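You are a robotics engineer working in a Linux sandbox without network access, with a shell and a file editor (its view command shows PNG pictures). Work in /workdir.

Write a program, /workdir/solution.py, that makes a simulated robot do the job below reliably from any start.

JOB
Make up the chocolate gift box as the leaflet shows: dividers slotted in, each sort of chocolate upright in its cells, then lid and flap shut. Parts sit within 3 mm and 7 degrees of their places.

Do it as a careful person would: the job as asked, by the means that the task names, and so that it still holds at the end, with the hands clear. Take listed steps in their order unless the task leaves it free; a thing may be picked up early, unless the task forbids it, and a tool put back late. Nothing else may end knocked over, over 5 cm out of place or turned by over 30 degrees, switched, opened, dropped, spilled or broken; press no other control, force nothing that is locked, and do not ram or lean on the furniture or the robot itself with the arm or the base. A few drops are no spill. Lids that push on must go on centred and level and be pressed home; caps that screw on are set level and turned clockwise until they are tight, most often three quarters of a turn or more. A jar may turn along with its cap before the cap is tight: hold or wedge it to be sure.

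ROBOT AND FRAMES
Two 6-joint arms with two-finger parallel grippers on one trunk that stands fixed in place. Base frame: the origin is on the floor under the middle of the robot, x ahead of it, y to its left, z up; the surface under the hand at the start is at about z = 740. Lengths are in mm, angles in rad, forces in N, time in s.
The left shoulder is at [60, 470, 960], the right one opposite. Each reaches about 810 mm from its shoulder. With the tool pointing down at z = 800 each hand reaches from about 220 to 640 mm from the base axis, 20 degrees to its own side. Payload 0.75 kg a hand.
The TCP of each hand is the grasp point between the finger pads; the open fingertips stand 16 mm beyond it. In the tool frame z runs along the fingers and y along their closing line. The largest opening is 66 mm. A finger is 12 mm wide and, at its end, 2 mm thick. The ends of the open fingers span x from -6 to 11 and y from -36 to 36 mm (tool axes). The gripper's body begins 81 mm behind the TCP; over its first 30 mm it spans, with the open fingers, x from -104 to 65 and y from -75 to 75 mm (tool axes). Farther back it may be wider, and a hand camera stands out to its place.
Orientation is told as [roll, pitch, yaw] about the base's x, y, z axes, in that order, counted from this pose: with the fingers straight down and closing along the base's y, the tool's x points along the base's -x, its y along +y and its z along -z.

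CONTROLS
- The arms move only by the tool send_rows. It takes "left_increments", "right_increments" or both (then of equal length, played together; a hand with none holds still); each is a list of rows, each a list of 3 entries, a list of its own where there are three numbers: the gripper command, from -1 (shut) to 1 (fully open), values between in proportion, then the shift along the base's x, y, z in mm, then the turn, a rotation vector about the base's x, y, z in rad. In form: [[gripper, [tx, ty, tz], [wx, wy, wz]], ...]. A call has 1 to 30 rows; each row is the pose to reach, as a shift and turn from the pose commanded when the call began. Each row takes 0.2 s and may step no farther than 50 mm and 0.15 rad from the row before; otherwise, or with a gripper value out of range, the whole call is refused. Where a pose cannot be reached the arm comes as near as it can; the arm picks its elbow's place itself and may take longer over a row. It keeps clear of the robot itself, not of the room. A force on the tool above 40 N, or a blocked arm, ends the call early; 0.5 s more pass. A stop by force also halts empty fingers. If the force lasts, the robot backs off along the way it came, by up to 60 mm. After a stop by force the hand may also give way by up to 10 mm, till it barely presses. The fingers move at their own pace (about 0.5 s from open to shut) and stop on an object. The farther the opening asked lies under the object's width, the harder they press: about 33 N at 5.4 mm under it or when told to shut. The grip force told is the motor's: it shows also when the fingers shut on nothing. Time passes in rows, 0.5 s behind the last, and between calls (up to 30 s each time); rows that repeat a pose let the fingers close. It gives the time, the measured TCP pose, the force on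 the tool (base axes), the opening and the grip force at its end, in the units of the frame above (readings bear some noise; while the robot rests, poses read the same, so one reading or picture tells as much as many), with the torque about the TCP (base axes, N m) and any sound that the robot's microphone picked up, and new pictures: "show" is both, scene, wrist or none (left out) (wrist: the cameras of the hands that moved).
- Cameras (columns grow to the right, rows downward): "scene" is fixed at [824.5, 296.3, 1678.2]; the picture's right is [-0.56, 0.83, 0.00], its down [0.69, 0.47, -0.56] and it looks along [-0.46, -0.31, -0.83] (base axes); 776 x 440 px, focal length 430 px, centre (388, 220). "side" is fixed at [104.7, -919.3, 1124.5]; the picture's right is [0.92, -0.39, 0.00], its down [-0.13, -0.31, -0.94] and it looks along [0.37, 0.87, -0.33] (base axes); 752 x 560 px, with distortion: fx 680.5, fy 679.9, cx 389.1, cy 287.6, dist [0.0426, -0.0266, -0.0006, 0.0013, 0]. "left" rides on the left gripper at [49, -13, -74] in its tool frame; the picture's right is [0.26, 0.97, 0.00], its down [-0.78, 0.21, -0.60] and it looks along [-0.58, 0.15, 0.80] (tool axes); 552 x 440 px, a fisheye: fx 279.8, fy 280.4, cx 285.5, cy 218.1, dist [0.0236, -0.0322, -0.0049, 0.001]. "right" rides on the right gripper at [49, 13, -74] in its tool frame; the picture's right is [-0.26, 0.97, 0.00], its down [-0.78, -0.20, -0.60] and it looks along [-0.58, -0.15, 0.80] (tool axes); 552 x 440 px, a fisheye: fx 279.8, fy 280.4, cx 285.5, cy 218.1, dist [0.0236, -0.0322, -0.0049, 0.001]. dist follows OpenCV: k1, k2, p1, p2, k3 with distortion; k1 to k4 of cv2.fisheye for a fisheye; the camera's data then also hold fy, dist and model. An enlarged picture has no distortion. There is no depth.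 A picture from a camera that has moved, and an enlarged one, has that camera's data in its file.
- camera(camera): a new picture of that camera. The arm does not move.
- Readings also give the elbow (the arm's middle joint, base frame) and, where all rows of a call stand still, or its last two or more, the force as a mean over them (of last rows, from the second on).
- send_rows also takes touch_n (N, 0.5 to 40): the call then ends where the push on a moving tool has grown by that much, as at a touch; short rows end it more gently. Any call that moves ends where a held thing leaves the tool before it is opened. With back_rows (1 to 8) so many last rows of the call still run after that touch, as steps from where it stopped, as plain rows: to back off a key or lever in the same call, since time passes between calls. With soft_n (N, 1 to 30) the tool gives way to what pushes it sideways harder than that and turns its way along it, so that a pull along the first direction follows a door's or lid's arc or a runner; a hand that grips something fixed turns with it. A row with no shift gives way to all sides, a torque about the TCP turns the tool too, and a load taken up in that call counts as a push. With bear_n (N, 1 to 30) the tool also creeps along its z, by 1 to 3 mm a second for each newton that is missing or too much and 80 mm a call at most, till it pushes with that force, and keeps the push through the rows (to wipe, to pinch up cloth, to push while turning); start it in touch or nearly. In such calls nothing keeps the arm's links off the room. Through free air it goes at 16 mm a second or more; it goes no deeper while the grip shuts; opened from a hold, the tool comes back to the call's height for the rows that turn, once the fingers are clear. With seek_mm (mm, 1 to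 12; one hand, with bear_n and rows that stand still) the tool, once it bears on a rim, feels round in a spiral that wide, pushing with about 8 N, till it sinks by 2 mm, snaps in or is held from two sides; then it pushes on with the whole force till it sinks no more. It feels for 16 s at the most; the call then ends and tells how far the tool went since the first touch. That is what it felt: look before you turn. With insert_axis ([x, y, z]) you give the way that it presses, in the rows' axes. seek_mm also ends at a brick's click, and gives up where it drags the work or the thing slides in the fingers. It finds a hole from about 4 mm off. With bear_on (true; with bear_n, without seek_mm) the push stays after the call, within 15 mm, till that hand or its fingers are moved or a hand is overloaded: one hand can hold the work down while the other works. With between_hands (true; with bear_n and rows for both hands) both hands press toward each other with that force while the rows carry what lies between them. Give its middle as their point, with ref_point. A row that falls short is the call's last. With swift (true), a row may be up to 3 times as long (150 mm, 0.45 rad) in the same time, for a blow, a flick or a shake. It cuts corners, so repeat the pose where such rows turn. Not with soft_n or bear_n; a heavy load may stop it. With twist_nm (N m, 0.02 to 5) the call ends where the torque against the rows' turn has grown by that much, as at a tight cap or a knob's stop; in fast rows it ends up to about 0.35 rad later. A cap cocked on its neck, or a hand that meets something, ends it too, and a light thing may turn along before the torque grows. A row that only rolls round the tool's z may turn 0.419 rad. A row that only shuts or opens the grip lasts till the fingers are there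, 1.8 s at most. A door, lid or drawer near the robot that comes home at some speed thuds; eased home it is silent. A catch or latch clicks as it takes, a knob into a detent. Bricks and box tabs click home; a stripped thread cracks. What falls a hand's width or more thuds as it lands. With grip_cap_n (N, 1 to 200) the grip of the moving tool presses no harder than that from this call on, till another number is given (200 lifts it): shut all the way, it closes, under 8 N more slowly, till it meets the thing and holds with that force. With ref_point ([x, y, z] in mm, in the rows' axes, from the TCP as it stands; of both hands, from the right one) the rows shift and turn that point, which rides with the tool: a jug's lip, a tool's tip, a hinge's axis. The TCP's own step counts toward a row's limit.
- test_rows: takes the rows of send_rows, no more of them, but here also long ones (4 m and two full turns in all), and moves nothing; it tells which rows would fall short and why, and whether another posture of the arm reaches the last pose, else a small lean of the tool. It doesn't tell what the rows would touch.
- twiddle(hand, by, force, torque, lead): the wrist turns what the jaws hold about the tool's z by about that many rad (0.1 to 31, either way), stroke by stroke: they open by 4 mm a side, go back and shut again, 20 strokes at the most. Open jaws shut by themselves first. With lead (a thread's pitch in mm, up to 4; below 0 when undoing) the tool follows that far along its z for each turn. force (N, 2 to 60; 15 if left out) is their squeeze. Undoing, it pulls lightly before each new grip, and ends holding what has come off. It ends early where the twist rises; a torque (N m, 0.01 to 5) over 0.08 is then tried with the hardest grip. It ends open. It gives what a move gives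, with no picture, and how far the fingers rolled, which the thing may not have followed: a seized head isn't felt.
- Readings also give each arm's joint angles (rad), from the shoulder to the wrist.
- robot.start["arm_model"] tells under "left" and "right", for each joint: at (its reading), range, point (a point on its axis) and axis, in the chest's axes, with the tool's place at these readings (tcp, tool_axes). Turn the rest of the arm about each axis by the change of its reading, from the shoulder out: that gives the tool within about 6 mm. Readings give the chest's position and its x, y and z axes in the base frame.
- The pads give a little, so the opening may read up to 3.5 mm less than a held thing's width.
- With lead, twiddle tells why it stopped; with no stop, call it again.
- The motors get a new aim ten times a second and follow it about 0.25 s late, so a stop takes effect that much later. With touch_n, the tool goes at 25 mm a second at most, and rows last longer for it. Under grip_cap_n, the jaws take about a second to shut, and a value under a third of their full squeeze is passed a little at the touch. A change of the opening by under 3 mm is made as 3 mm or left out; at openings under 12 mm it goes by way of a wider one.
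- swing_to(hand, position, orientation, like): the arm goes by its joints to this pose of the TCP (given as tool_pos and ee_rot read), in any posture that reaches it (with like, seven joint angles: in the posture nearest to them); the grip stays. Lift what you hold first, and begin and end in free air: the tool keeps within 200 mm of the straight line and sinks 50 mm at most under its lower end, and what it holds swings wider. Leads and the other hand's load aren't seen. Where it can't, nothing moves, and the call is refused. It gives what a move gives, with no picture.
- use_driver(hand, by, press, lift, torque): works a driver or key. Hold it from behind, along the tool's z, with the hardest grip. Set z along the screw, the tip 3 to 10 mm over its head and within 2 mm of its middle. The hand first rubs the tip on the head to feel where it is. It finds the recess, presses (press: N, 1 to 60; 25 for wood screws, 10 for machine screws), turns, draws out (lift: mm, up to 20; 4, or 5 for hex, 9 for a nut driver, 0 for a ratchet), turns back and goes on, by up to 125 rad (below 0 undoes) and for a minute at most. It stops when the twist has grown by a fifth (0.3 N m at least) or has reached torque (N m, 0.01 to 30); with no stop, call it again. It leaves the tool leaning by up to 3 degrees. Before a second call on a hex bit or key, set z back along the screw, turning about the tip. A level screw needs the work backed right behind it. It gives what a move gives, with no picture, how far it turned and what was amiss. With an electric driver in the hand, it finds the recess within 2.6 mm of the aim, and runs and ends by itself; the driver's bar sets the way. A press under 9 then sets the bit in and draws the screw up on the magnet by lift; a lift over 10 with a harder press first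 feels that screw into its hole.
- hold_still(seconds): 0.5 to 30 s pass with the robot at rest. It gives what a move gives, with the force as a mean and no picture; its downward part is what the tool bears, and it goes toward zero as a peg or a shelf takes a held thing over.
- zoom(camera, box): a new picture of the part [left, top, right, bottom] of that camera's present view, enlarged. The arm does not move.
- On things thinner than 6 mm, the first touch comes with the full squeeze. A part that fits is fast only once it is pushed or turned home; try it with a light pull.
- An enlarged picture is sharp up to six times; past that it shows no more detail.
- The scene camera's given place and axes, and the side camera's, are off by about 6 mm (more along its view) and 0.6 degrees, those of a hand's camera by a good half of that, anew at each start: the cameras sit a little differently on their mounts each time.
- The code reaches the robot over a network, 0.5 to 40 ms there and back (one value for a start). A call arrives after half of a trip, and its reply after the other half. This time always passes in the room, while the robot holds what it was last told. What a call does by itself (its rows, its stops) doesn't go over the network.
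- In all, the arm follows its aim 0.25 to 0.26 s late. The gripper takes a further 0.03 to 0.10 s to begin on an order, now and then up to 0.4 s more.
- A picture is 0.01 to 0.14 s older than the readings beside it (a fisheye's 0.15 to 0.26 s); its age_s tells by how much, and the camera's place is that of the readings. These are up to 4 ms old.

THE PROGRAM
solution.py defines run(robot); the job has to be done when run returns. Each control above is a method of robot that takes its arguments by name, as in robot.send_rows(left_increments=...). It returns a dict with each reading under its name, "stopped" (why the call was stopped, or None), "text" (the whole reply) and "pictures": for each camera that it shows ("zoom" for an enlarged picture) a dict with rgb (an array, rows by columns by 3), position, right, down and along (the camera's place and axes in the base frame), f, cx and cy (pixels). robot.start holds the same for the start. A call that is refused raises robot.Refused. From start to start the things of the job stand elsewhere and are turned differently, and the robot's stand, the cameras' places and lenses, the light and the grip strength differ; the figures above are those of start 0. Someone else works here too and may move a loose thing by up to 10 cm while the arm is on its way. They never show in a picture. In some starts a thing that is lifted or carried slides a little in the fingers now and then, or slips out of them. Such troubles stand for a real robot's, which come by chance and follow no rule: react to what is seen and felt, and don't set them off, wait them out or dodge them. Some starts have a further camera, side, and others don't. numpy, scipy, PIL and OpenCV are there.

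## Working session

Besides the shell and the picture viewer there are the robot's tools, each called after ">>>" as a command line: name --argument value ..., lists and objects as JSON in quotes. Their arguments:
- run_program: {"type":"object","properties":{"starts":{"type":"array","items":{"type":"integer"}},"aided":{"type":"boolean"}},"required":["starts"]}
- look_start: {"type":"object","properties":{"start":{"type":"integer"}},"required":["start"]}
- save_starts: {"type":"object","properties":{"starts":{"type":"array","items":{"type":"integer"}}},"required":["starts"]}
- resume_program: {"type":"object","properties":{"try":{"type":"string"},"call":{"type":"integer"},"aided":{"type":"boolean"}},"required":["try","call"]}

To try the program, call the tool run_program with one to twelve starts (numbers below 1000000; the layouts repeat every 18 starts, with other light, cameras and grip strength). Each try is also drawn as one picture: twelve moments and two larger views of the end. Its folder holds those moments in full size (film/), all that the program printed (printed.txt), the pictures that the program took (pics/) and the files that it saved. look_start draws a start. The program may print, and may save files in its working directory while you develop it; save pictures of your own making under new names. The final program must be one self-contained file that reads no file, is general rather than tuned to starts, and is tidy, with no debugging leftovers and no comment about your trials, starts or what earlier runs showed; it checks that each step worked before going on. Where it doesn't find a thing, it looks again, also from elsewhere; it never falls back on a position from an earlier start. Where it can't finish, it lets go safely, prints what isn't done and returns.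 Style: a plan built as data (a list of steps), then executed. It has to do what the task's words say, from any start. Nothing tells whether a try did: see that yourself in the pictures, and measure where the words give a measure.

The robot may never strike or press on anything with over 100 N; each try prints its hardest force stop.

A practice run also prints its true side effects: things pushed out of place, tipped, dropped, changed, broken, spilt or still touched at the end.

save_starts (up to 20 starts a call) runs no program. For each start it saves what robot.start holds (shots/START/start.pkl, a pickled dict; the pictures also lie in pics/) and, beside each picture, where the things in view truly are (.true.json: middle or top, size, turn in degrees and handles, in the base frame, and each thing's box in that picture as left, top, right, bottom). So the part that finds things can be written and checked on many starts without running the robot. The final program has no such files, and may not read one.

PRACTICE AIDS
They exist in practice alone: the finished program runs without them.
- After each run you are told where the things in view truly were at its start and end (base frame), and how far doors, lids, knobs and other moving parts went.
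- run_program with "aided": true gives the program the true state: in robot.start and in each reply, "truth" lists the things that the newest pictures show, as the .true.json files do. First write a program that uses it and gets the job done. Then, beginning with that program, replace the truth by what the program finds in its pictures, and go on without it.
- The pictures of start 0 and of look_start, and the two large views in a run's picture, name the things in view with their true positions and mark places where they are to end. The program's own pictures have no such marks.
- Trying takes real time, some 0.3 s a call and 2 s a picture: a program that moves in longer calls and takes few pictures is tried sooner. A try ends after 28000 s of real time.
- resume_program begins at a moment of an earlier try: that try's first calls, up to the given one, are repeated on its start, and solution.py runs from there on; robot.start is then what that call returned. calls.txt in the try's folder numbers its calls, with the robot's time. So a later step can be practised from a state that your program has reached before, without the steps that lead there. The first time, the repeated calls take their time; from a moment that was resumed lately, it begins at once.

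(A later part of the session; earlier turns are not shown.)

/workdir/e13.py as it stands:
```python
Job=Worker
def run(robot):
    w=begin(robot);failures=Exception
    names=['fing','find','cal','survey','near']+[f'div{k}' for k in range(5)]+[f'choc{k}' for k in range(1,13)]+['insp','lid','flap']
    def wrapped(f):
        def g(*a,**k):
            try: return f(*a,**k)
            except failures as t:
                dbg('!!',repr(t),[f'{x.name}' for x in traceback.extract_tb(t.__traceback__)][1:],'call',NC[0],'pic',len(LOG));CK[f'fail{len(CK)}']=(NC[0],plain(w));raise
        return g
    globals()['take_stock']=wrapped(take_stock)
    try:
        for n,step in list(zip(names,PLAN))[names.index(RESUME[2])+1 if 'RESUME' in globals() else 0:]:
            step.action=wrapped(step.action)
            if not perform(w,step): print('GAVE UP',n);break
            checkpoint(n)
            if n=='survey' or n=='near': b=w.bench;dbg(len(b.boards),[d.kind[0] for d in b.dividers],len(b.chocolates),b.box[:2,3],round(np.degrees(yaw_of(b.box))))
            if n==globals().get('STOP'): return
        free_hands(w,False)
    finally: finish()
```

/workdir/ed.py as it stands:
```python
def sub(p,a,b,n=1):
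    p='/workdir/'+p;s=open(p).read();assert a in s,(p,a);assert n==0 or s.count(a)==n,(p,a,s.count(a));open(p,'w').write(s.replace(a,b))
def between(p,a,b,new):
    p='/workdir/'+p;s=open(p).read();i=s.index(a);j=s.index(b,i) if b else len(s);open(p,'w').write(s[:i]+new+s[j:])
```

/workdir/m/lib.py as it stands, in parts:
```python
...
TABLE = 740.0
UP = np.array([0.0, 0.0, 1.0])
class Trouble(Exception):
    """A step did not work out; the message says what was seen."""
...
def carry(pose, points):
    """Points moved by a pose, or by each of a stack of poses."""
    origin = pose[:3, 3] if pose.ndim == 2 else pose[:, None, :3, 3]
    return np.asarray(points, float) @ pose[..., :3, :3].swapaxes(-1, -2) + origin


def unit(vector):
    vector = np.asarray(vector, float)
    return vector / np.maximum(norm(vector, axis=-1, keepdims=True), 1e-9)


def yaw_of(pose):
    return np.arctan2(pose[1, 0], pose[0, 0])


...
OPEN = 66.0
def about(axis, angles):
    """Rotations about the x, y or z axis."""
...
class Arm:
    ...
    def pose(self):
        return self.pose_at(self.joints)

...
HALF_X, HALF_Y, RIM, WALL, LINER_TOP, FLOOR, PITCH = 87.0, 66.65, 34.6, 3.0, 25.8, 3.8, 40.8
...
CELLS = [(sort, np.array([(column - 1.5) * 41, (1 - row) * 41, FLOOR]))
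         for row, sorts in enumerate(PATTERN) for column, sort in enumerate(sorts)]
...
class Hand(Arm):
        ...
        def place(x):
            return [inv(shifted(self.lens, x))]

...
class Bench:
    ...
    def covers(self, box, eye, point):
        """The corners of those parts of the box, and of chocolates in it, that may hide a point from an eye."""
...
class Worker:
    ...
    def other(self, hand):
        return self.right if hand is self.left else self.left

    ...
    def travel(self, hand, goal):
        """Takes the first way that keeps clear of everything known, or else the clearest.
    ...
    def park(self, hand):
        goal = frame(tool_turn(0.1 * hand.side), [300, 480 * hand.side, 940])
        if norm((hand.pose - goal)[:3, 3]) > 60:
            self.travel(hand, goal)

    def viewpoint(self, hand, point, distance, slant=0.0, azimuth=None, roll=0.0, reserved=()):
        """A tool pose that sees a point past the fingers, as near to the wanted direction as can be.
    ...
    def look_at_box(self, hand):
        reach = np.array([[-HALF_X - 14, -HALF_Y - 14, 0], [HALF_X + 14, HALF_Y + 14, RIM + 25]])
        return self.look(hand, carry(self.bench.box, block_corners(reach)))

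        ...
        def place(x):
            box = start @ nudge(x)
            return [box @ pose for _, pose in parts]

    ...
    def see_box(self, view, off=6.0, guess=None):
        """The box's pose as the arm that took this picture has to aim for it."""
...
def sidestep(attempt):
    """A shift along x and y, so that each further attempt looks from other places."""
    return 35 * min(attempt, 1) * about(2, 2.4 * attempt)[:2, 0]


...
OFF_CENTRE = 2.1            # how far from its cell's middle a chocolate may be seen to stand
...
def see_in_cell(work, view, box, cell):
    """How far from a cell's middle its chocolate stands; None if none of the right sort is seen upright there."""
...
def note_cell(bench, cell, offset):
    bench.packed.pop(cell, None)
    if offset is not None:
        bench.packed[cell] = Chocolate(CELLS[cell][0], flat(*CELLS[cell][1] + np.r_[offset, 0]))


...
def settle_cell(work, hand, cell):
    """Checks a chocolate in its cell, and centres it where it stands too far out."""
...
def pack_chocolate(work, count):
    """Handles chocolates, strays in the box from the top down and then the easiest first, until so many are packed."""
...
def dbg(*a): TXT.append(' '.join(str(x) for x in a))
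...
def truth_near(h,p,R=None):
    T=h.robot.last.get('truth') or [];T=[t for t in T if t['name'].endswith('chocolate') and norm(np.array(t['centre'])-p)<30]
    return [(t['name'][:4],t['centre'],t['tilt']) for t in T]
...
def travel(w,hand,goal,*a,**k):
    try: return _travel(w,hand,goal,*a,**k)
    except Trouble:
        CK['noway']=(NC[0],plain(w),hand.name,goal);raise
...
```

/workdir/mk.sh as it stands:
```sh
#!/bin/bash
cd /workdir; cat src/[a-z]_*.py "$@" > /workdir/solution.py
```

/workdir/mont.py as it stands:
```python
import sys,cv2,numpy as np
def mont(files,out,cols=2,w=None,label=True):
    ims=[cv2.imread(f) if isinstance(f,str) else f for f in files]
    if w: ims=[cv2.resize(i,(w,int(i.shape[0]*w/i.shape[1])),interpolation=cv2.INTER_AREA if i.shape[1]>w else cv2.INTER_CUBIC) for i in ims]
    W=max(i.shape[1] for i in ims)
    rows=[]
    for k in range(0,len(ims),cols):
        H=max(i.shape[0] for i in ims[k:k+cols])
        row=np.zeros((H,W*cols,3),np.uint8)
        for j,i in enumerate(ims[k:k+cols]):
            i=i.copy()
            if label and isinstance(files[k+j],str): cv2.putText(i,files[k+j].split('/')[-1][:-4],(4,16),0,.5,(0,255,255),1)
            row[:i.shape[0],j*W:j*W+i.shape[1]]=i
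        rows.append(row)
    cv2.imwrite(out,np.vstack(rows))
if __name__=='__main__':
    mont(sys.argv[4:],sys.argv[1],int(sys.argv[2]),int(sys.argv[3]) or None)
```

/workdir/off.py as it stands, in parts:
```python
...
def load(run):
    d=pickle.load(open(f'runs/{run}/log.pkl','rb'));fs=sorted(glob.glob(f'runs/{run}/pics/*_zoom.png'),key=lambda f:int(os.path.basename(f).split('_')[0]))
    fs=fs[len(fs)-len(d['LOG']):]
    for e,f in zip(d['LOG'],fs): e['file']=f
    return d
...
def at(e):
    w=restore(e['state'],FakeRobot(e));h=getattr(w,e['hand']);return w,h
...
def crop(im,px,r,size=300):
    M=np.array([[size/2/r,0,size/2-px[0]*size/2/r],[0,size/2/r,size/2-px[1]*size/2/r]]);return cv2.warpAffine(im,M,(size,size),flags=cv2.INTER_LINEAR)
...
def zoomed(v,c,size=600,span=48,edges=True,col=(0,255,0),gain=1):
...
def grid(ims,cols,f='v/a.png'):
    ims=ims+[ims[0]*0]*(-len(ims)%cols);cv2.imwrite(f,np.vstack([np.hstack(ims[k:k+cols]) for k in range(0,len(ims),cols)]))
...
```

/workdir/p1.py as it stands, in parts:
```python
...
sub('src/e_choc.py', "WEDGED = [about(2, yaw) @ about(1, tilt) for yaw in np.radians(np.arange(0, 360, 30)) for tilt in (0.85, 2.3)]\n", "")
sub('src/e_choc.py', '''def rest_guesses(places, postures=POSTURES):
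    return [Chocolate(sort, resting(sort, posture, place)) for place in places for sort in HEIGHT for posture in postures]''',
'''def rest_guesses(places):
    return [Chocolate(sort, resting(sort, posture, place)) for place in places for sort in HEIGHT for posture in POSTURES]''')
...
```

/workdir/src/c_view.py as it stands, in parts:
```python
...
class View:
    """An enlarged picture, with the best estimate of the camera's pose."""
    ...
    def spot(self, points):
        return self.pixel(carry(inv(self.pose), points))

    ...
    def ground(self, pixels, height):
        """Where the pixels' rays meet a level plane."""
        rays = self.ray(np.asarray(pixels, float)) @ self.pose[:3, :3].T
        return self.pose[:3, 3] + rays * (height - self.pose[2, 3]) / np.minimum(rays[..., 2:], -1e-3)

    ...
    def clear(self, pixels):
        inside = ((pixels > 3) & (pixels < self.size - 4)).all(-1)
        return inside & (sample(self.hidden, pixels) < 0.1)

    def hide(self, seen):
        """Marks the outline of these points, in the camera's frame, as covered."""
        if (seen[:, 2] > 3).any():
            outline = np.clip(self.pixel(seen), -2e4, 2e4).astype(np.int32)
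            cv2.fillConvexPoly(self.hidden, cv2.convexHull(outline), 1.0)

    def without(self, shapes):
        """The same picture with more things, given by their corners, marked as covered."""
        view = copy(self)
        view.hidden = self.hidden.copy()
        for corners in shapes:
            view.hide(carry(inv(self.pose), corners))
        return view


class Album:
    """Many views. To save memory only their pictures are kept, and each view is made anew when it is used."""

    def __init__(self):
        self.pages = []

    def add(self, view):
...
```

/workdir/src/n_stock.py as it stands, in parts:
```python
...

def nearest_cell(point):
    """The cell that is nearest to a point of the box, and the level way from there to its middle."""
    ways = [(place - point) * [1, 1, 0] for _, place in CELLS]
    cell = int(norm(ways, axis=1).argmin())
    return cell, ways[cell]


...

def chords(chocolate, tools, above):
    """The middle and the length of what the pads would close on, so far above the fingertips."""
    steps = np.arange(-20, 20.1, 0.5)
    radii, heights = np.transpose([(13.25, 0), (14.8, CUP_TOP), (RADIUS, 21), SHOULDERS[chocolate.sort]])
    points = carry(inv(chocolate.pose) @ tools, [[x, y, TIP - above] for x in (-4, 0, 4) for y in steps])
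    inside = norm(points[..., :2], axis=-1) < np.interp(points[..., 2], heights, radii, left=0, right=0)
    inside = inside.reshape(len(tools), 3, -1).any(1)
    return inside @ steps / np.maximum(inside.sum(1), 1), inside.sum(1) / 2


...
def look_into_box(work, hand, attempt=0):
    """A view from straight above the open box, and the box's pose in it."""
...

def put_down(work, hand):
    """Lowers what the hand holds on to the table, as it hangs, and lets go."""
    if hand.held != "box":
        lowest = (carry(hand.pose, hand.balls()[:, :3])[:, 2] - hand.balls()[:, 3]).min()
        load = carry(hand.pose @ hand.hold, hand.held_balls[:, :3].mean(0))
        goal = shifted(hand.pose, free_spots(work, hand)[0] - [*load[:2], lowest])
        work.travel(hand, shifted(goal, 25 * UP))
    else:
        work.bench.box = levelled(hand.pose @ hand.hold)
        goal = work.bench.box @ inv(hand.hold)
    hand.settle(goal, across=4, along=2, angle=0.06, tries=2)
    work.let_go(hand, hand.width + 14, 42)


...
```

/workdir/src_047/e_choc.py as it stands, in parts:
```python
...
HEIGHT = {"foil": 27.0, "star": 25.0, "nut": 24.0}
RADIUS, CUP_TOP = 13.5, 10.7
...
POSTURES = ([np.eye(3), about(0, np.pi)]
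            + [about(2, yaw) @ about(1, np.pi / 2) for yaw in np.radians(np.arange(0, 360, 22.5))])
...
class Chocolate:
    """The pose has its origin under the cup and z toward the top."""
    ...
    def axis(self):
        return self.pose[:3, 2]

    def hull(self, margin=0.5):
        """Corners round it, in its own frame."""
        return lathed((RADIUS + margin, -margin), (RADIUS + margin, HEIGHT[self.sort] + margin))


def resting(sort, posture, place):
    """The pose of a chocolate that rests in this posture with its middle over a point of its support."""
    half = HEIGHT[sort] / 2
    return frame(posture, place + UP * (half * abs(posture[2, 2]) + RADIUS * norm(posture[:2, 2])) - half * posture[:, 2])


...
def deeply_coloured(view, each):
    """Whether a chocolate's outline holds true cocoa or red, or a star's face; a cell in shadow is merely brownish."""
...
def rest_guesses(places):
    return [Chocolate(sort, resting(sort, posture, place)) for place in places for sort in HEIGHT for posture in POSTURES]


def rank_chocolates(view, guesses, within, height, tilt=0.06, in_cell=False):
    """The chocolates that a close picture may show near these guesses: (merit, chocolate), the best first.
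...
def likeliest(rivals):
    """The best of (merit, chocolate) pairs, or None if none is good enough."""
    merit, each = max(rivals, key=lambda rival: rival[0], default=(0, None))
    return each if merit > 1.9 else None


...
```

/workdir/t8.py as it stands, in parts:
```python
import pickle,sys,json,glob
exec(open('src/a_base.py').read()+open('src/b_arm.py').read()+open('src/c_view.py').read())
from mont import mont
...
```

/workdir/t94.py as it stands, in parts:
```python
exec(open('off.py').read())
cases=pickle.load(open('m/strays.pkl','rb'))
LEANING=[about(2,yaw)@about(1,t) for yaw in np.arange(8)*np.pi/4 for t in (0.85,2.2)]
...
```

```bash
cd /workdir && cat ed.py && grep -n "look_into_box\|review_cells\|find_strays\|rank_strays\|rest_guesses\|deeply_coloured" src/*.py e13.py e21.py t80.py && cat t80.py
```

```text
def sub(p,a,b,n=1):
    p='/workdir/'+p;s=open(p).read();assert a in s,(p,a);assert n==0 or s.count(a)==n,(p,a,s.count(a));open(p,'w').write(s.replace(a,b))
def between(p,a,b,new):
    p='/workdir/'+p;s=open(p).read();i=s.index(a);j=s.index(b,i) if b else len(s);open(p,'w').write(s[:i]+new+s[j:])
src/e_choc.py:178:def deeply_coloured(view, each):
src/e_choc.py:188:def rest_guesses(places):
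src/i_survey.py:88:        score, each = match_chocolate(view, evidence, rest_guesses([place]), 12)[0]
src/l_pack.py:168:    found = likeliest(rank_chocolates(view, rest_guesses([np.r_[chocolate.middle[:2], top] for top in tops]), 20, 8))
src/l_pack.py:300:    rivals = [(score + 2.5 * share, found)] + rank_chocolates(view, rest_guesses([wanted.pose[:3, 3]]), 8, 1.5, in_cell=True)
src/n_stock.py:12:def rank_strays(bench, view, box, point, perched):
src/n_stock.py:21:    rivals = rank_chocolates(view, rest_guesses([middle - RADIUS * UP]), 11, 1.5, 0.12, not perched)
src/n_stock.py:22:    return [(merit, each) for merit, each in rivals if possible(each) and deeply_coloured(rest, each)]
src/n_stock.py:25:def find_strays(bench, view, box):
src/n_stock.py:30:              for rival in rank_strays(bench, view, box, carry(box, place + RADIUS * UP), perched)]
src/n_stock.py:48:    found = likeliest([rival for perched in (False, True) for rival in rank_strays(bench, view, box, carry(box, middle), perched)])
src/n_stock.py:131:def look_into_box(work, hand, attempt=0):
src/n_stock.py:141:def review_cells(work, view, box):
src/n_stock.py:145:    return find_strays(work.bench, view, box)
src/n_stock.py:152:    view, box = look_into_box(work, hand)
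src/n_stock.py:201:        view, box = look_into_box(work, work.right, attempt - 1)
src/n_stock.py:204:        view, box = look_into_box(work, work.right)
src/n_stock.py:206:        strays = review_cells(work, view, box) if len(bench.seated) == len(SLOTS) else []
e21.py:27:                        v,box=look_into_box(w,w.right,attempt)
e21.py:29:                        strays=review_cells(w,v,box)
exec(open('off.py').read())
import json
def raw(run,n,tint=np.zeros(2)):
    j=json.load(open(f'runs/{run}/pics/{n:03d}_zoom.json'));j['rgb']=cv2.imread(f'runs/{run}/pics/{n:03d}_zoom.png')[...,::-1]
    return View(j,camera_pose({k:np.array(j[k]) for k in('right','down','along','position')}),tint)
class H: tint=np.zeros(2)
if __name__=='__main__':
    for n in (11,14,16,22,26,30):
        h=H();v=raw('040_start217',n);Hand.find_tint(h,v);print(n,v.pose[:3,3],(h.tint*100).round())
```

```bash
cd /workdir && cat > /tmp/e.py <<'E'
exec(open('/workdir/ed.py').read())
sub('src/c_view.py','''            view.hide(carry(inv(self.pose), corners))
        return view
''','''            view.hide(carry(inv(self.pose), corners))
        return view

    def hazed(self):
        """The same picture with the ruddiness of dark parts toned down: the floor of a shaded cell is brownish too."""
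        view = View(self.picture, self.pose, self.tint, self.hidden)
        red, green, blue = np.moveaxis(np.log(view.rgb / np.exp(np.float32(np.insert(self.tint, 1, 0))) + 25), -1, 0)
        view.ruddy = 1.45 * (red - 1.2 * green + 0.2 * blue) - 0.04
        return view
''')
sub('src/e_choc.py','''def rest_guesses(places):
    return [Chocolate(sort, resting(sort, posture, place)) for place in places for sort in HEIGHT for posture in POSTURES]
''','''def rest_guesses(places, postures=POSTURES):
    return [Chocolate(sort, resting(sort, posture, place)) for place in places for sort in HEIGHT for posture in postures]
''')
between('src/n_stock.py','def nearest_cell','def chords','''LEANING = [about(2, yaw) @ about(1, tilt) for yaw in np.radians(np.arange(0, 360, 30)) for tilt in (0.85, 2.2)]
# How a stray may rest: the height of its support, its postures, the doubt in its height and tilt, and a handicap.
IN_CELL, PROPPED, PERCHED = (FLOOR, POSTURES, 0.1, 0.05, 0), (FLOOR, LEANING, 0.1, 0.12, 0.2), (LINER_TOP, POSTURES, 1.5, 0.12, 0.2)


def nearest_cell(point):
    """The cell that is nearest to a point of the box, and the level way from there to its middle."""
    ways = [(place - point) * [1, 1, 0] for _, place in CELLS]
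    cell = int(norm(ways, axis=1).argmin())
    return cell, ways[cell]


def view_of_box(work, hand, off=6.0):
    """A view of the box, posed so that the box stands in it just where it is known to be."""
    view = work.look_at_box(hand)
    seen = work.see_box(view, off)
    view.pose = work.bench.box @ inv(seen) @ view.pose
    return view


def rank_strays(bench, view, point, rest):
    """The chocolates that may rest so, in line of sight with a point of the box: (merit, chocolate) pairs."""
    def possible(each):
        cell, way = nearest_cell(carry(inv(bench.box), each.middle))
        return abs(way).max() < 9 if support == FLOOR else cell in bench.packed or abs(way).max() > 5

    support, postures, height, tilt, handicap = rest
    middle = view.ground(view.spot(carry(bench.box, point)), TABLE + support + RADIUS)
    view = view.without(bench.covers(bench.box, view.pose[:3, 3], middle))
    bare = view.without([carry(bench.box @ each.pose, each.hull(1.5)) for each in bench.packed.values()])
    rivals = rank_chocolates(view, rest_guesses([middle - RADIUS * UP], postures), 11, height, tilt, support == FLOOR)
    return [(merit - handicap, each) for merit, each in rivals if possible(each) and deeply_coloured(bare, each)]


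def find_strays(bench, view):
    """The chocolates that a view from above shows out of place in the box, the surest first."""
    places = [*product([place for cell, (_, place) in enumerate(CELLS) if cell not in bench.packed], [IN_CELL, PROPPED]),
              *product(product(range(-70, 71, 20), range(-50, 51, 20), [LINER_TOP]), [PERCHED])]
    view, strays = view.hazed(), []
    rivals = [rival for place, rest in places for rival in rank_strays(bench, view, place + RADIUS * UP, rest)]
    while likeliest(rivals):
        strays.append(likeliest(rivals))
        sight = unit(strays[-1].middle - view.pose[:3, 3])
        rivals = [(merit, each) for merit, each in rivals if norm(np.cross(each.middle - strays[-1].middle, sight)) > 17]
    dbg("   strays", *[f"{each.sort}{carry(inv(bench.box), each.middle).round()}{round(np.degrees(np.arccos(each.axis[2])))}" for each in strays])
    return strays


def see_stray(work, hand, chocolate):
    """Looks straight down on a chocolate in the box, and corrects what is known of it."""
    bench, middle = work.bench, carry(inv(work.bench.box), chocolate.middle)
    work.park(work.other(hand))
    hand.opening = OPEN
    work.travel(hand, work.viewpoint(hand, chocolate.middle, 160, azimuth=yaw_of(bench.box) + np.pi / 2))
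    view = view_of_box(work, hand).hazed()
    found = likeliest([rival for rest in (IN_CELL, PROPPED, PERCHED) for rival in rank_strays(bench, view, middle, rest)])
    if found is None:
        raise Trouble(f"the {chocolate.sort} chocolate isn't where it was")
    chocolate.sort, chocolate.pose = found.sort, found.pose
    dbg("   stray", found.sort, carry(inv(bench.box), found.middle), found.axis @ bench.box[:3, :3], truth_near(hand, found.middle))


''')
between('src/n_stock.py','def look_into_box','def put_down','''def look_into_box(work, hand, attempt=0):
    """A view from straight above the open box."""
    box, (dx, dy) = work.bench.box, sidestep(attempt) / 2
    work.park(work.other(hand))
    hand.opening = OPEN
    work.travel(hand, work.viewpoint(hand, carry(box, [dx, dy + 10, 20]), 215, 0.12, yaw_of(box) + np.pi / 2 + dy / 50))
    return view_of_box(work, hand, 10)


def review_cells(work, view):
    """Notes anew which cells are filled as they should be; returns the chocolates in the box that are out of place."""
    for cell in range(len(CELLS)):
        note_cell(work.bench, cell, see_in_cell(work, view, work.bench.box, cell))
    return find_strays(work.bench, view)


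def inspect_box(work):
    """Checks every chocolate once more, and sets right what is amiss."""
    bench, hand = work.bench, work.right
    pack_chocolate(work, len(CELLS))
    view = look_into_box(work, hand)
    for cell, offset in enumerate([see_in_cell(work, view, bench.box, cell) for cell in range(len(CELLS))]):
        if offset is None or norm(offset) > OFF_CENTRE + 0.2:
            work.park(work.other(hand))
            work.travel(hand, work.viewpoint(hand, carry(bench.box, CELLS[cell][1]), 150, azimuth=yaw_of(bench.box) + np.pi / 2))
            settle_cell(work, hand, cell)


''')
sub('src/n_stock.py','view, box = look_into_box','view = look_into_box',2)
sub('src/n_stock.py','review_cells(work, view, box) if','review_cells(work, view) if')
sub('e21.py','v,box=look_into_box','v=look_into_box');sub('e21.py','review_cells(w,v,box)','review_cells(w,v)')
E
python3 /tmp/e.py && cat > t99.py <<'E'
exec(open('off.py').read())
import glob,time
cases=pickle.load(open('m/strays.pkl','rb'))
E=[(f"{k}",c['e'],c['S']) for k,c in enumerate(cases) if not c['close']]
part=int(sys.argv[1])
for name,e,S in E[part::2]:
    w,h=at(e);t=time.process_time();TXT.clear()
    v=view_of_box(w,h,10);st=review_cells(w,v)
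    print(name,len(w.bench.packed),' '.join(f"{n}{p.round().astype(int)}{t}" for n,p,t,y in S).ljust(30),TXT[-1].replace('.',''),round(time.process_time()-t))
E
(python3 t99.py 0 > /tmp/a0 & python3 t99.py 1 > /tmp/a1; wait); sort -n /tmp/a0 /tmp/a1
```

```text
0 1 star[-61   4  17]89               strays star[-63   3  17]87 9
2 1 star[-61   4  17]89               strays star[-63   4  17]86 9
5 1 star[-64   4  17]96               strays star[-66   4  17]87 9
7 1 nut[13 36 17]90                   strays nut[14 35 17]91 9
9 1 nut[15 35 17]90                   strays nut[12 37 16]179 9
11 1 nut[23 35 18]90                   strays nut[27 33 17]94 9
16 1 nut[20 38 18]90                   strays nut[20 38 17]178 9
20 1 nut[-22  -2  20]118               strays nut[-22  -2  22]122 9
23 1 nut[ 2 27 38]180                  strays foil[ 3 27 38]169 9
25 1 nut[13 38 18]90                   strays nut[12 40 16]180 8
28 1 nut[12 38 17]90                   strays nut[13 37 17]94 8
32 2 nut[18 39 16]0                    strays 8
33 2 star[-67  36  17]92               strays star[-70  37  17]81 9
36 2 star[-67  37  17]90               strays 9
41 2 star[-68  36  17]90               strays star[-68  36  17]89 9
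43 1                                   strays star[-20  38  17]96 9
45 1                                   strays foil[ 26 -40  17]175 9
47 1                                   strays nut[ 15 -45  16]177 9
52 1                                   strays star[-26   5  17]94 9
55 1                                   strays star[-24   4  17]95 9
60 1                                   strays star[-17   4  17]96 9
62 1                                   strays star[ 15 -36  17]87 8
64 1                                   strays star[57 45 17]88 8
68 1                                   strays star[67 45 17]92 9
73 1                                   strays nut[61 37 17]89 9
75 1 star[-15   2  17]96               strays star[-15   1  17]95 8
77 2 star[57 44 16]0                   strays 8
78 2                                   strays foil[20 39 17]90 9
80 2                                   strays foil[20 37 17]90 9
82 2                                   strays foil[24 37 17]90 8
86 1 nut[-59  36  21]44                strays nut[-60  35  22]42 8
91 1 nut[-58  43  21]52                strays nut[-60  45  17]88 8
94 1 nut[-59  43  21]60                strays nut[-64  47  17]88 8
99 0 nut[-2 51 40]72                   strays nut[-3 50 41]89 star[-22  41  16]8 8
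101 1 star[-22  41  16]0 nut[-62 -39  16]0    strays nut[-62 -39  16]1 8
103 1 nut[-24  -7  18]90                strays nut[-23  -6  17]93 8
107 1 nut[-15  -7  17]90                strays nut[-15  -7  17]90 8
112 1 nut[-16  -7  17]90                strays nut[-16  -6  17]91 8
115 1 nut[-66  -7  16]180               strays nut[-66  -6  16]178 8
118 1 nut[-14   4  16]180               strays star[-14   3  16]179 8
121 1 nut[16 -5 16]180                  strays nut[15 -5 16]179 8
124 1 nut[-65  43  16]180               strays nut[-63  43  22]116 8
127 1 nut[-2 27 38]180                  strays nut[-2 27 38]178 9
129 1 nut[-63 -35  18]90                strays nut[-62 -35  22]111 8
131 1 nut[-61 -34  17]90                strays nut[-61 -36  17]79 9
```

```bash
cd /workdir && cat > t100.py <<'E'
exec(open('off.py').read())
cases=pickle.load(open('m/strays.pkl','rb'))
ims=[]
for k in map(int,sys.argv[1:]):
    c=cases[k];w,h=at(c['e']);v=view_of_box(w,h,10).hazed();b=w.bench
    p=CELLS[nearest_cell(c['S'][-1][1])[0]][1]+RADIUS*UP
    middle = v.ground(v.spot(carry(b.box, p)), TABLE + FLOOR + RADIUS)
    v=v.without(b.covers(b.box, v.pose[:3, 3], middle))
    R=rank_chocolates(v, rest_guesses([middle - RADIUS * UP]), 11, .1,.05,True)
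    for m,e in R[:4]:
        print(k,round(m,2),e.sort,carry(inv(b.box),e.middle),e.axis@b.box[:3,:3],deeply_coloured(v,e));ims.append(zoomed(v,e,300,60,gain=1.5))
    k_=300/(60*v.focal/norm(middle-v.pose[:3,3]));ims.append(crop(np.dstack([v.ruddy*300,v.ruddy*300,v.hidden*200]).clip(0,255).astype(np.uint8),v.spot(middle),150/k_,300))
grid(ims,5)
E
python3 t100.py 36 76
```

```text
36 2.15 nut [-55.7  40.7  17.3] [-0.1  1.  -0. ] False
36 2.09 nut [-54.9  41.   17.3] [ 1.  -0.  -0.1] False
36 2.06 nut [-54.8  40.8  17.3] [ 1.  -0.  -0.1] False
36 2.05 star [-70.8  38.2  17.3] [-1.  -0.1  0.2] True
76 3.02 star [-15.2   1.6  17.3] [-0.1 -1.  -0.1] True
76 3.01 star [-15.2   0.8  17.3] [-0.1 -1.   0. ] True
76 1.86 star [-15.    1.2  17.3] [ 0.  0. -1.] True
76 1.75 star [-15.1   3.2  16.3] [ 0.  0. -1.] True
```

View /workdir/v/a.png

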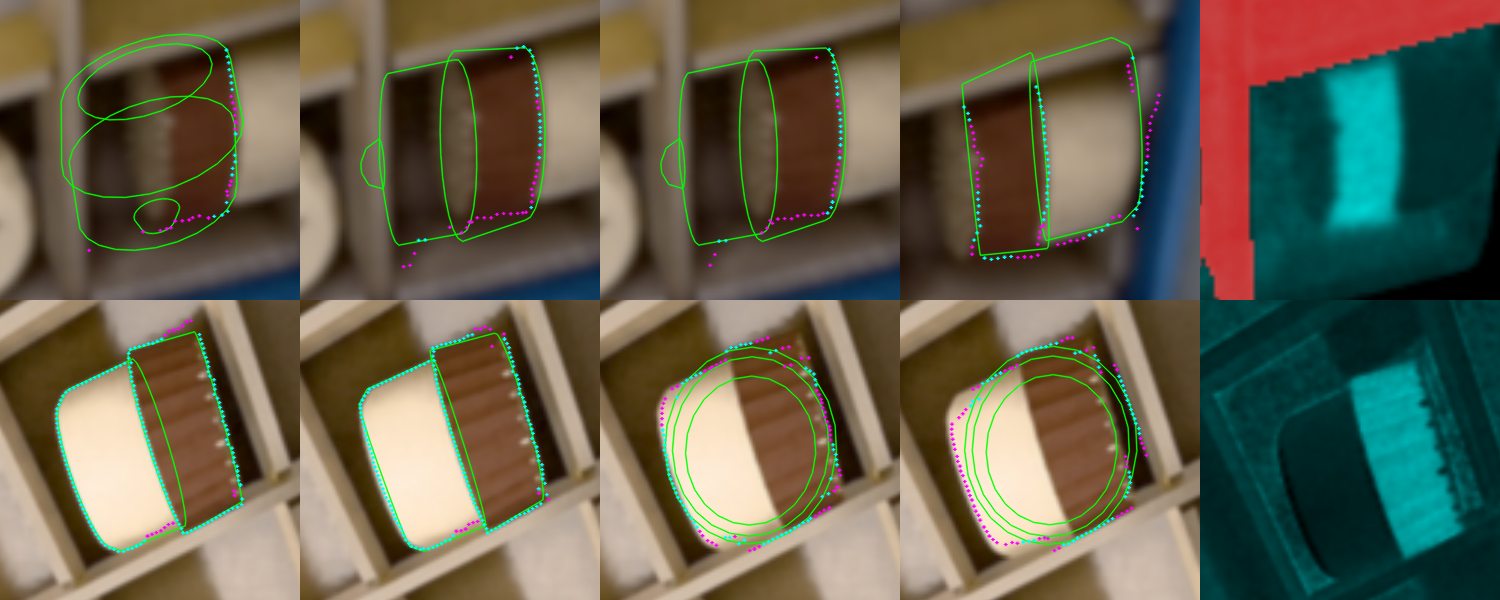

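```bash
cd /workdir && sed -i 's/return abs(way).max() < 9 if support/return abs(way).max() < 10.5 if support/' src/n_stock.py && cat > t101.py <<'E'
exec(open('off.py').read())
import glob,time
part=int(sys.argv[1]);runs=sorted(os.path.basename(os.path.dirname(f)) for f in glob.glob('runs/04[0-6]*/log.pkl')+glob.glob('runs/03[5-9]*/log.pkl'))
for run in runs[part::2]:
    try: d=load(run)
    except Exception as x: print(run,x);continue
    for e in [e for e in d['LOG'] if 'look_into_box' in e['stack']][:4]:
        try:
            w,h=at(e);TXT.clear();n=len(w.bench.packed)
            if len(w.bench.seated)<5: continue
            v=view_of_box(w,h,10);st=review_cells(w,v)
            print(run,e['n'],n,len(w.bench.packed),TXT[-1].replace('.',''))
        except Exception as x: print(run,e['n'],repr(x)[:60])
E
(timeout 500 python3 t101.py 0 > /tmp/a0 & timeout 500 python3 t101.py 1 > /tmp/a1; wait); sort /tmp/a0 /tmp/a1 | cut -c1-100
```

```text
035_start44 17 11 11    strays
035_start44 30 11 11    strays
035_start44 4 11 11    strays
035_start44 43 11 11    strays
036_start44 25 12 12    strays
036_start44 5 11 11    strays
037_start38 133 5 5    strays
037_start38 194 12 12    strays
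037_start39 119 7 7    strays
037_start39 160 12 12    strays
037_start42 145 12 12    strays
037_start45 123 7 7    strays
037_start45 161 8 8    strays
037_start45 190 8 8    strays
037_start45 230 12 12    strays
037_start51 133 9 9    strays
037_start51 166 12 12    strays
038_start49 156 12 12    strays
038_start50 158 12 12    strays
038_start58 144 12 12    strays
038_start62 146 12 12    strays
038_start62 148 Trouble("the box isn't where it was")
038_start62 150 12 11    strays foil[ 60 -41  17]3
038_start63 159 12 12    strays
038_start70 143 10 11    strays
038_start70 161 10 10    strays
038_start70 173 10 10    strays
038_start70 185 10 10    strays
039_start54 153 12 12    strays
039_start55 144 12 12    strays
039_start61 146 11 11    strays
039_start61 164 12 12    strays
039_start64 148 12 12    strays
039_start65 152 11 11    strays
039_start65 172 12 12    strays
039_start88 176 12 12    strays
042_start61 2 4 4    strays star[-26  46  17]96
043_start61 11 4 4    strays nut[-69  21  40]23 foil[ 58 -44  17]91 star[-27  43  17]93 star[ 33 -22
043_start61 2 4 4    strays star[-28  45  17]88
043_start61 5 4 4    strays foil[ 58 -44  17]91 star[-28  45  17]88
043_start61 8 4 4    strays foil[ 58 -44  17]91 star[-27  43  17]93 star[ 34 -22  39]1
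044_start61 0 4 3    strays foil[ 65 -45  17]89 nut[-68  23  42]83 foil[-64 -35  17]3 foil[-18  36  
044_start61 30 5 6    strays foil[-67 -36  17]2 foil[ 65 -46  17]86 foil[-18  36  17]93 star[-23 -43
044_start61 51 6 6    strays foil[-67 -36  17]2 foil[-18  36  17]92 foil[ 65 -46  17]86 star[-24 -43
044_start61 70 6 6    strays foil[-65 -41  17]4 foil[-18  44  17]89 foil[ 58 -43  17]90 star[-16 -39
045_start61 0 4 3    strays foil[ 65 -45  17]89 foil[-64 -35  17]2 nut[-68  24  41]83 foil[-18  36  
045_start61 28 3 4    strays foil[ 65 -46  17]86 foil[-62 -46  17]3 foil[-18  36  17]92 star[-23 -43
045_start61 47 Trouble("the box isn't where it was")
045_start61 49 4 4    strays foil[-23  44  17]89 foil[-66 -35  17]3 foil[ 66 -46  17]88 star[-24 -39
046_start61 0 4 3    strays foil[ 65 -45  17]89 foil[-64 -35  17]2 nut[-68  24  41]83 foil[-18  36  
046_start61 31 4 5    strays foil[ 65 -46  17]86 foil[-64 -35  17]2 foil[-18  36  17]93 star[-23 -43
046_start61 48 5 5    strays foil[-66 -35  17]3 foil[ 65 -45  17]90 foil[-18  37  17]93 star[-23 -43
046_start61 69 5 5    strays foil[-18  36  17]92 foil[ 64 -46  17]88 foil[-66 -35  17]3 star[-20 -42
```

```bash
cd /workdir && echo "NPACK=1;NDROP=9" > r.py; ./mk.sh dev.py e21.py r.py && python3 -c "import ast;ast.parse(open('solution.py').read())"
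```

```text
(no output)
```

>>> run_program --starts '[301,303,224,309,316,310]' --aided true

```text
start 301: the program ran to its end; ended at 1234 s after 581 calls; force stops 0; side effects: none; picture: runs/050_start301/film.png
truly, at the start (base frame, mm): chocolate gift box middle [368.0, 20.0, 757.0], turned -40.0 degrees; long divider middle [494.0, 324.0, 766.0], turned -84.0 degrees; long divider middle [452.0, 320.0, 766.0], turned -84.0 degrees; short divider middle [410.0, 315.0, 766.0], turned -84.0 degrees; short divider middle [368.0, 311.0, 766.0], turned -84.0 degrees; short divider middle [327.0, 307.0, 766.0], turned -84.0 degrees; foiled chocolate middle [400.0, -239.0, 768.0], turned -90.0 degrees; star chocolate middle [272.0, -287.0, 752.0], turned -108.0 degrees; nut chocolate middle [350.0, -396.0, 767.0], turned -146.0 degrees; star chocolate middle [299.0, -198.0, 767.0], turned -169.0 degrees; nut chocolate middle [464.0, -177.0, 767.0], turned -90.0 degrees; foiled chocolate middle [538.0, -363.0, 753.0], turned -89.0 degrees; foiled chocolate middle [453.0, -377.0, 768.0], turned -163.0 degrees; nut chocolate middle [382.0, -295.0, 767.0], turned -98.0 degrees; star chocolate middle [262.0, -364.0, 753.0], turned -99.0 degrees; nut chocolate middle [538.0, -232.0, 753.0], turned -90.0 degrees
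truly, at the end (base frame, mm): chocolate gift box middle [338.0, 26.0, 757.0], turned -31.0 degrees; long divider middle [328.0, 8.0, 755.0], turned -31.0 degrees; long divider middle [349.0, 43.0, 755.0], turned -31.0 degrees; short divider middle [304.0, 46.0, 755.0], turned -121.0 degrees; short divider middle [338.0, 26.0, 755.0], turned 59.0 degrees; short divider middle [373.0, 5.0, 755.0], turned 59.0 degrees; foiled chocolate middle [400.0, -239.0, 768.0], turned -90.0 degrees; star chocolate middle [272.0, -287.0, 752.0], turned -108.0 degrees; nut chocolate middle [350.0, -396.0, 767.0], turned -146.0 degrees; star chocolate middle [285.0, 61.0, 757.0], turned -138.0 degrees; nut chocolate middle [464.0, -177.0, 767.0], turned -90.0 degrees; foiled chocolate middle [538.0, -363.0, 753.0], turned -89.0 degrees; foiled chocolate middle [453.0, -377.0, 768.0], turned -163.0 degrees; nut chocolate middle [382.0, -295.0, 767.0], turned -98.0 degrees; star chocolate middle [262.0, -364.0, 753.0], turned -99.0 degrees; nut chocolate middle [538.0, -232.0, 753.0], turned -90.0 degrees

start 303: the program ran to its end; ended at 1516 s after 664 calls; force stops 0; side effects: chocolates sweet is still touched; picture: runs/050_start303/film.png
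truly, at the start (base frame, mm): chocolate gift box middle [398.0, 46.0, 757.0], turned -166.0 degrees; long divider middle [485.0, 337.0, 766.0], turned -91.0 degrees; long divider middle [443.0, 337.0, 766.0], turned -91.0 degrees; short divider middle [401.0, 338.0, 766.0], turned -91.0 degrees; short divider middle [359.0, 338.0, 766.0], turned -91.0 degrees; short divider middle [317.0, 339.0, 766.0], turned -91.0 degrees; foiled chocolate middle [380.0, -390.0, 753.0], turned -178.0 degrees; star chocolate middle [458.0, -232.0, 767.0], turned 12.0 degrees; nut chocolate middle [407.0, -309.0, 767.0], turned -127.0 degrees; star chocolate middle [336.0, -127.0, 767.0], turned -90.0 degrees; nut chocolate middle [388.0, -182.0, 767.0], turned 57.0 degrees; foiled chocolate middle [272.0, -361.0, 753.0], turned 172.0 degrees; foiled chocolate middle [507.0, -320.0, 768.0], turned -20.0 degrees; nut chocolate middle [540.0, -249.0, 752.0], turned -1.0 degrees; star chocolate middle [325.0, -221.0, 767.0], turned 53.0 degrees; nut chocolate middle [427.0, -32.0, 752.0], turned -87.0 degrees
truly, at the end (base frame, mm): chocolate gift box middle [331.0, 37.0, 757.0], turned -32.0 degrees; long divider middle [321.0, 19.0, 755.0], turned -32.0 degrees; long divider middle [342.0, 54.0, 755.0], turned -32.0 degrees; short divider middle [296.0, 58.0, 755.0], turned -121.0 degrees; short divider middle [331.0, 36.0, 755.0], turned 58.0 degrees; short divider middle [365.0, 15.0, 755.0], turned 59.0 degrees; foiled chocolate middle [380.0, -390.0, 753.0], turned -178.0 degrees; star chocolate middle [458.0, -232.0, 767.0], turned 12.0 degrees; nut chocolate middle [407.0, -309.0, 767.0], turned -127.0 degrees; star chocolate middle [335.0, 83.0, 756.0], turned 75.0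 degrees; nut chocolate middle [312.0, 46.0, 801.0], turned 147.0 degrees; foiled chocolate middle [272.0, -361.0, 753.0], turned 172.0 degrees; foiled chocolate middle [507.0, -320.0, 768.0], turned -20.0 degrees; nut chocolate middle [540.0, -249.0, 752.0], turned -1.0 degrees; star chocolate middle [325.0, -221.0, 767.0], turned 53.0 degrees; nut chocolate middle [427.0, -32.0, 752.0], turned -87.0 degrees

start 224: the program ran to its end; ended at 1887 s after 878 calls; force stops 0; side effects: chocolates sweet is still touched; picture: runs/050_start224/film.png
truly, at the start (base frame, mm): chocolate gift box middle [402.0, 124.0, 757.0], turned 48.0 degrees; long divider middle [529.0, 446.0, 766.0], turned -84.0 degrees; long divider middle [487.0, 441.0, 766.0], turned -84.0 degrees; short divider middle [445.0, 437.0, 766.0], turned -84.0 degrees; short divider middle [403.0, 433.0, 766.0], turned -84.0 degrees; short divider middle [362.0, 429.0, 766.0], turned -84.0 degrees; foiled chocolate middle [508.0, -94.0, 768.0], turned -161.0 degrees; star chocolate middle [531.0, -261.0, 767.0], turned -179.0 degrees; nut chocolate middle [576.0, -263.0, 752.0], turned 145.0 degrees; star chocolate middle [475.0, -348.0, 753.0], turned 175.0 degrees; nut chocolate middle [558.0, -77.0, 767.0], turned 38.0 degrees; foiled chocolate middle [320.0, -257.0, 753.0], turned -32.0 degrees; foiled chocolate middle [587.0, -210.0, 753.0], turned 63.0 degrees; nut chocolate middle [548.0, -148.0, 767.0], turned -82.0 degrees; star chocolate middle [468.0, -234.0, 767.0], turned 12.0 degrees; nut chocolate middle [403.0, -7.0, 753.0], turned 7.0 degrees
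truly, at the end (base frame, mm): chocolate gift box middle [334.0, 108.0, 757.0], turned -28.0 degrees; long divider middle [324.0, 91.0, 755.0], turned -28.0 degrees; long divider middle [344.0, 127.0, 755.0], turned -28.0 degrees; short divider middle [298.0, 128.0, 755.0], turned -118.0 degrees; short divider middle [334.0, 109.0, 755.0], turned -118.0 degrees; short divider middle [370.0, 89.0, 755.0], turned -118.0 degrees; foiled chocolate middle [508.0, -94.0, 768.0], turned -161.0 degrees; star chocolate middle [531.0, -261.0, 767.0], turned -179.0 degrees; nut chocolate middle [576.0, -263.0, 752.0], turned 145.0 degrees; star chocolate middle [475.0, -348.0, 753.0], turned 175.0 degrees; nut chocolate middle [558.0, -77.0, 767.0], turned 38.0 degrees; foiled chocolate middle [320.0, -257.0, 753.0], turned -32.0 degrees; foiled chocolate middle [587.0, -210.0, 753.0], turned 63.0 degrees; nut chocolate middle [548.0, -148.0, 767.0], turned -82.0 degrees; star chocolate middle [468.0, -234.0, 767.0], turned 12.0 degrees; nut chocolate middle [403.0, -7.0, 753.0], turned 7.0 degrees

start 309: the program ran to its end; ended at 1362 s after 687 calls; force stops 0; side effects: chocolates sweet is still touched; picture: runs/050_start309/film.png
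truly, at the start (base frame, mm): chocolate gift box middle [481.0, 5.0, 757.0], turned 111.0 degrees; long divider middle [594.0, 266.0, 766.0], turned -92.0 degrees; long divider middle [552.0, 268.0, 766.0], turned -92.0 degrees; short divider middle [510.0, 269.0, 766.0], turned -92.0 degrees; short divider middle [468.0, 271.0, 766.0], turned -92.0 degrees; short divider middle [426.0, 272.0, 766.0], turned -92.0 degrees; foiled chocolate middle [397.0, -148.0, 768.0], turned -178.0 degrees; star chocolate middle [499.0, -271.0, 767.0], turned 63.0 degrees; nut chocolate middle [360.0, -411.0, 752.0], turned 116.0 degrees; star chocolate middle [446.0, -157.0, 767.0], turned -104.0 degrees; nut chocolate middle [440.0, -241.0, 767.0], turned -76.0 degrees; foiled chocolate middle [558.0, -252.0, 768.0], turned -48.0 degrees; foiled chocolate middle [367.0, -311.0, 753.0], turned 113.0 degrees; nut chocolate middle [479.0, -350.0, 767.0], turned 162.0 degrees; star chocolate middle [650.0, -240.0, 753.0], turned 105.0 degrees; nut chocolate middle [618.0, -432.0, 753.0], turned -163.0 degrees
truly, at the end (base frame, mm): chocolate gift box middle [357.0, -1.0, 757.0], turned -28.0 degrees; long divider middle [348.0, -19.0, 755.0], turned -28.0 degrees; long divider middle [367.0, 16.0, 755.0], turned -28.0 degrees; short divider middle [321.0, 18.0, 755.0], turned -118.0 degrees; short divider middle [357.0, -1.0, 755.0], turned -118.0 degrees; short divider middle [393.0, -21.0, 755.0], turned 62.0 degrees; foiled chocolate middle [321.0, 65.0, 757.0], turned -26.0 degrees; star chocolate middle [499.0, -271.0, 767.0], turned 63.0 degrees; nut chocolate middle [360.0, -411.0, 752.0], turned 116.0 degrees; star chocolate middle [431.0, 10.0, 756.0], turned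 167.0 degrees; nut chocolate middle [440.0, -241.0, 767.0], turned -76.0 degrees; foiled chocolate middle [558.0, -252.0, 768.0], turned -48.0 degrees; foiled chocolate middle [367.0, -311.0, 753.0], turned 113.0 degrees; nut chocolate middle [479.0, -350.0, 767.0], turned 162.0 degrees; star chocolate middle [650.0, -240.0, 753.0], turned 105.0 degrees; nut chocolate middle [618.0, -432.0, 753.0], turned -163.0 degrees

start 316: the program ran to its end; ended at 1578 s after 737 calls; force stops 0; side effects: chocolates sweet is still touched; picture: runs/050_start316/film.png
truly, at the start (base frame, mm): chocolate gift box middle [432.0, 30.0, 757.0], turned 27.0 degrees; long divider middle [543.0, 342.0, 766.0], turned -89.0 degrees; long divider middle [501.0, 341.0, 766.0], turned -89.0 degrees; short divider middle [459.0, 340.0, 766.0], turned -89.0 degrees; short divider middle [417.0, 340.0, 766.0], turned -89.0 degrees; short divider middle [375.0, 339.0, 766.0], turned -89.0 degrees; foiled chocolate middle [508.0, -224.0, 768.0], turned 177.0 degrees; star chocolate middle [533.0, -324.0, 767.0], turned -126.0 degrees; nut chocolate middle [345.0, -296.0, 767.0], turned 11.0 degrees; star chocolate middle [392.0, -144.0, 767.0], turned -89.0 degrees; nut chocolate middle [442.0, -178.0, 767.0], turned 42.0 degrees; foiled chocolate middle [386.0, -392.0, 768.0], turned 56.0 degrees; foiled chocolate middle [483.0, -372.0, 768.0], turned -180.0 degrees; nut chocolate middle [593.0, -279.0, 753.0], turned -94.0 degrees; star chocolate middle [292.0, -288.0, 752.0], turned -83.0 degrees; nut chocolate middle [604.0, -155.0, 753.0], turned 89.0 degrees
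truly, at the end (base frame, mm): chocolate gift box middle [345.0, 16.0, 757.0], turned -27.0 degrees; long divider middle [337.0, -2.0, 755.0], turned -27.0 degrees; long divider middle [355.0, 34.0, 755.0], turned -27.0 degrees; short divider middle [309.0, 34.0, 755.0], turned -117.0 degrees; short divider middle [346.0, 16.0, 755.0], turned -117.0 degrees; short divider middle [382.0, -2.0, 755.0], turned -117.0 degrees; foiled chocolate middle [508.0, -224.0, 768.0], turned 177.0 degrees; star chocolate middle [533.0, -324.0, 767.0], turned -126.0 degrees; nut chocolate middle [345.0, -296.0, 767.0], turned 11.0 degrees; star chocolate middle [347.0, 62.0, 756.0], turned 65.0 degrees; nut chocolate middle [361.0, 10.0, 801.0], turned -24.0 degrees; foiled chocolate middle [386.0, -392.0, 768.0], turned 56.0 degrees; foiled chocolate middle [483.0, -372.0, 768.0], turned -180.0 degrees; nut chocolate middle [593.0, -279.0, 753.0], turned -94.0 degrees; star chocolate middle [292.0, -288.0, 752.0], turned -83.0 degrees; nut chocolate middle [604.0, -155.0, 753.0], turned 89.0 degrees

start 310: the program ran to its end; ended at 2234 s after 1000 calls; force stops 0; side effects: chocolates sweet is still touched; picture: runs/050_start310/film.png
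truly, at the start (base frame, mm): chocolate gift box middle [446.0, 55.0, 757.0], turned -23.0 degrees; long divider middle [578.0, 360.0, 766.0], turned -106.0 degrees; long divider middle [538.0, 371.0, 766.0], turned -106.0 degrees; short divider middle [497.0, 382.0, 766.0], turned -106.0 degrees; short divider middle [457.0, 393.0, 766.0], turned -106.0 degrees; short divider middle [416.0, 405.0, 766.0], turned -106.0 degrees; foiled chocolate middle [403.0, -204.0, 768.0], turned -19.0 degrees; star chocolate middle [362.0, -267.0, 752.0], turned 88.0 degrees; nut chocolate middle [349.0, -356.0, 752.0], turned -25.0 degrees; star chocolate middle [477.0, -86.0, 767.0], turned -133.0 degrees; nut chocolate middle [618.0, -92.0, 767.0], turned -173.0 degrees; foiled chocolate middle [614.0, -243.0, 768.0], turned -171.0 degrees; foiled chocolate middle [474.0, -302.0, 768.0], turned -90.0 degrees; nut chocolate middle [543.0, -291.0, 767.0], turned -3.0 degrees; star chocolate middle [423.0, -310.0, 767.0], turned 119.0 degrees; nut chocolate middle [532.0, -109.0, 767.0], turned 79.0 degrees
truly, at the end (base frame, mm): chocolate gift box middle [328.0, 47.0, 757.0], turned -36.0 degrees; long divider middle [316.0, 30.0, 755.0], turned 144.0 degrees; long divider middle [340.0, 63.0, 755.0], turned 144.0 degrees; short divider middle [295.0, 71.0, 755.0], turned 54.0 degrees; short divider middle [328.0, 46.0, 755.0], turned 54.0 degrees; short divider middle [361.0, 23.0, 755.0], turned 54.0 degrees; foiled chocolate middle [403.0, -204.0, 768.0], turned -19.0 degrees; star chocolate middle [362.0, -267.0, 752.0], turned 88.0 degrees; nut chocolate middle [349.0, -356.0, 752.0], turned -25.0 degrees; star chocolate middle [334.0, 91.0, 756.0], turned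 -3.0 degrees; nut chocolate middle [618.0, -92.0, 767.0], turned -173.0 degrees; foiled chocolate middle [614.0, -243.0, 768.0], turned -171.0 degrees; foiled chocolate middle [474.0, -302.0, 768.0], turned -90.0 degrees; nut chocolate middle [543.0, -291.0, 767.0], turned -3.0 degrees; star chocolate middle [423.0, -310.0, 767.0], turned 119.0 degrees; nut chocolate middle [257.0, 52.0, 799.0], turned -39.0 degrees
```

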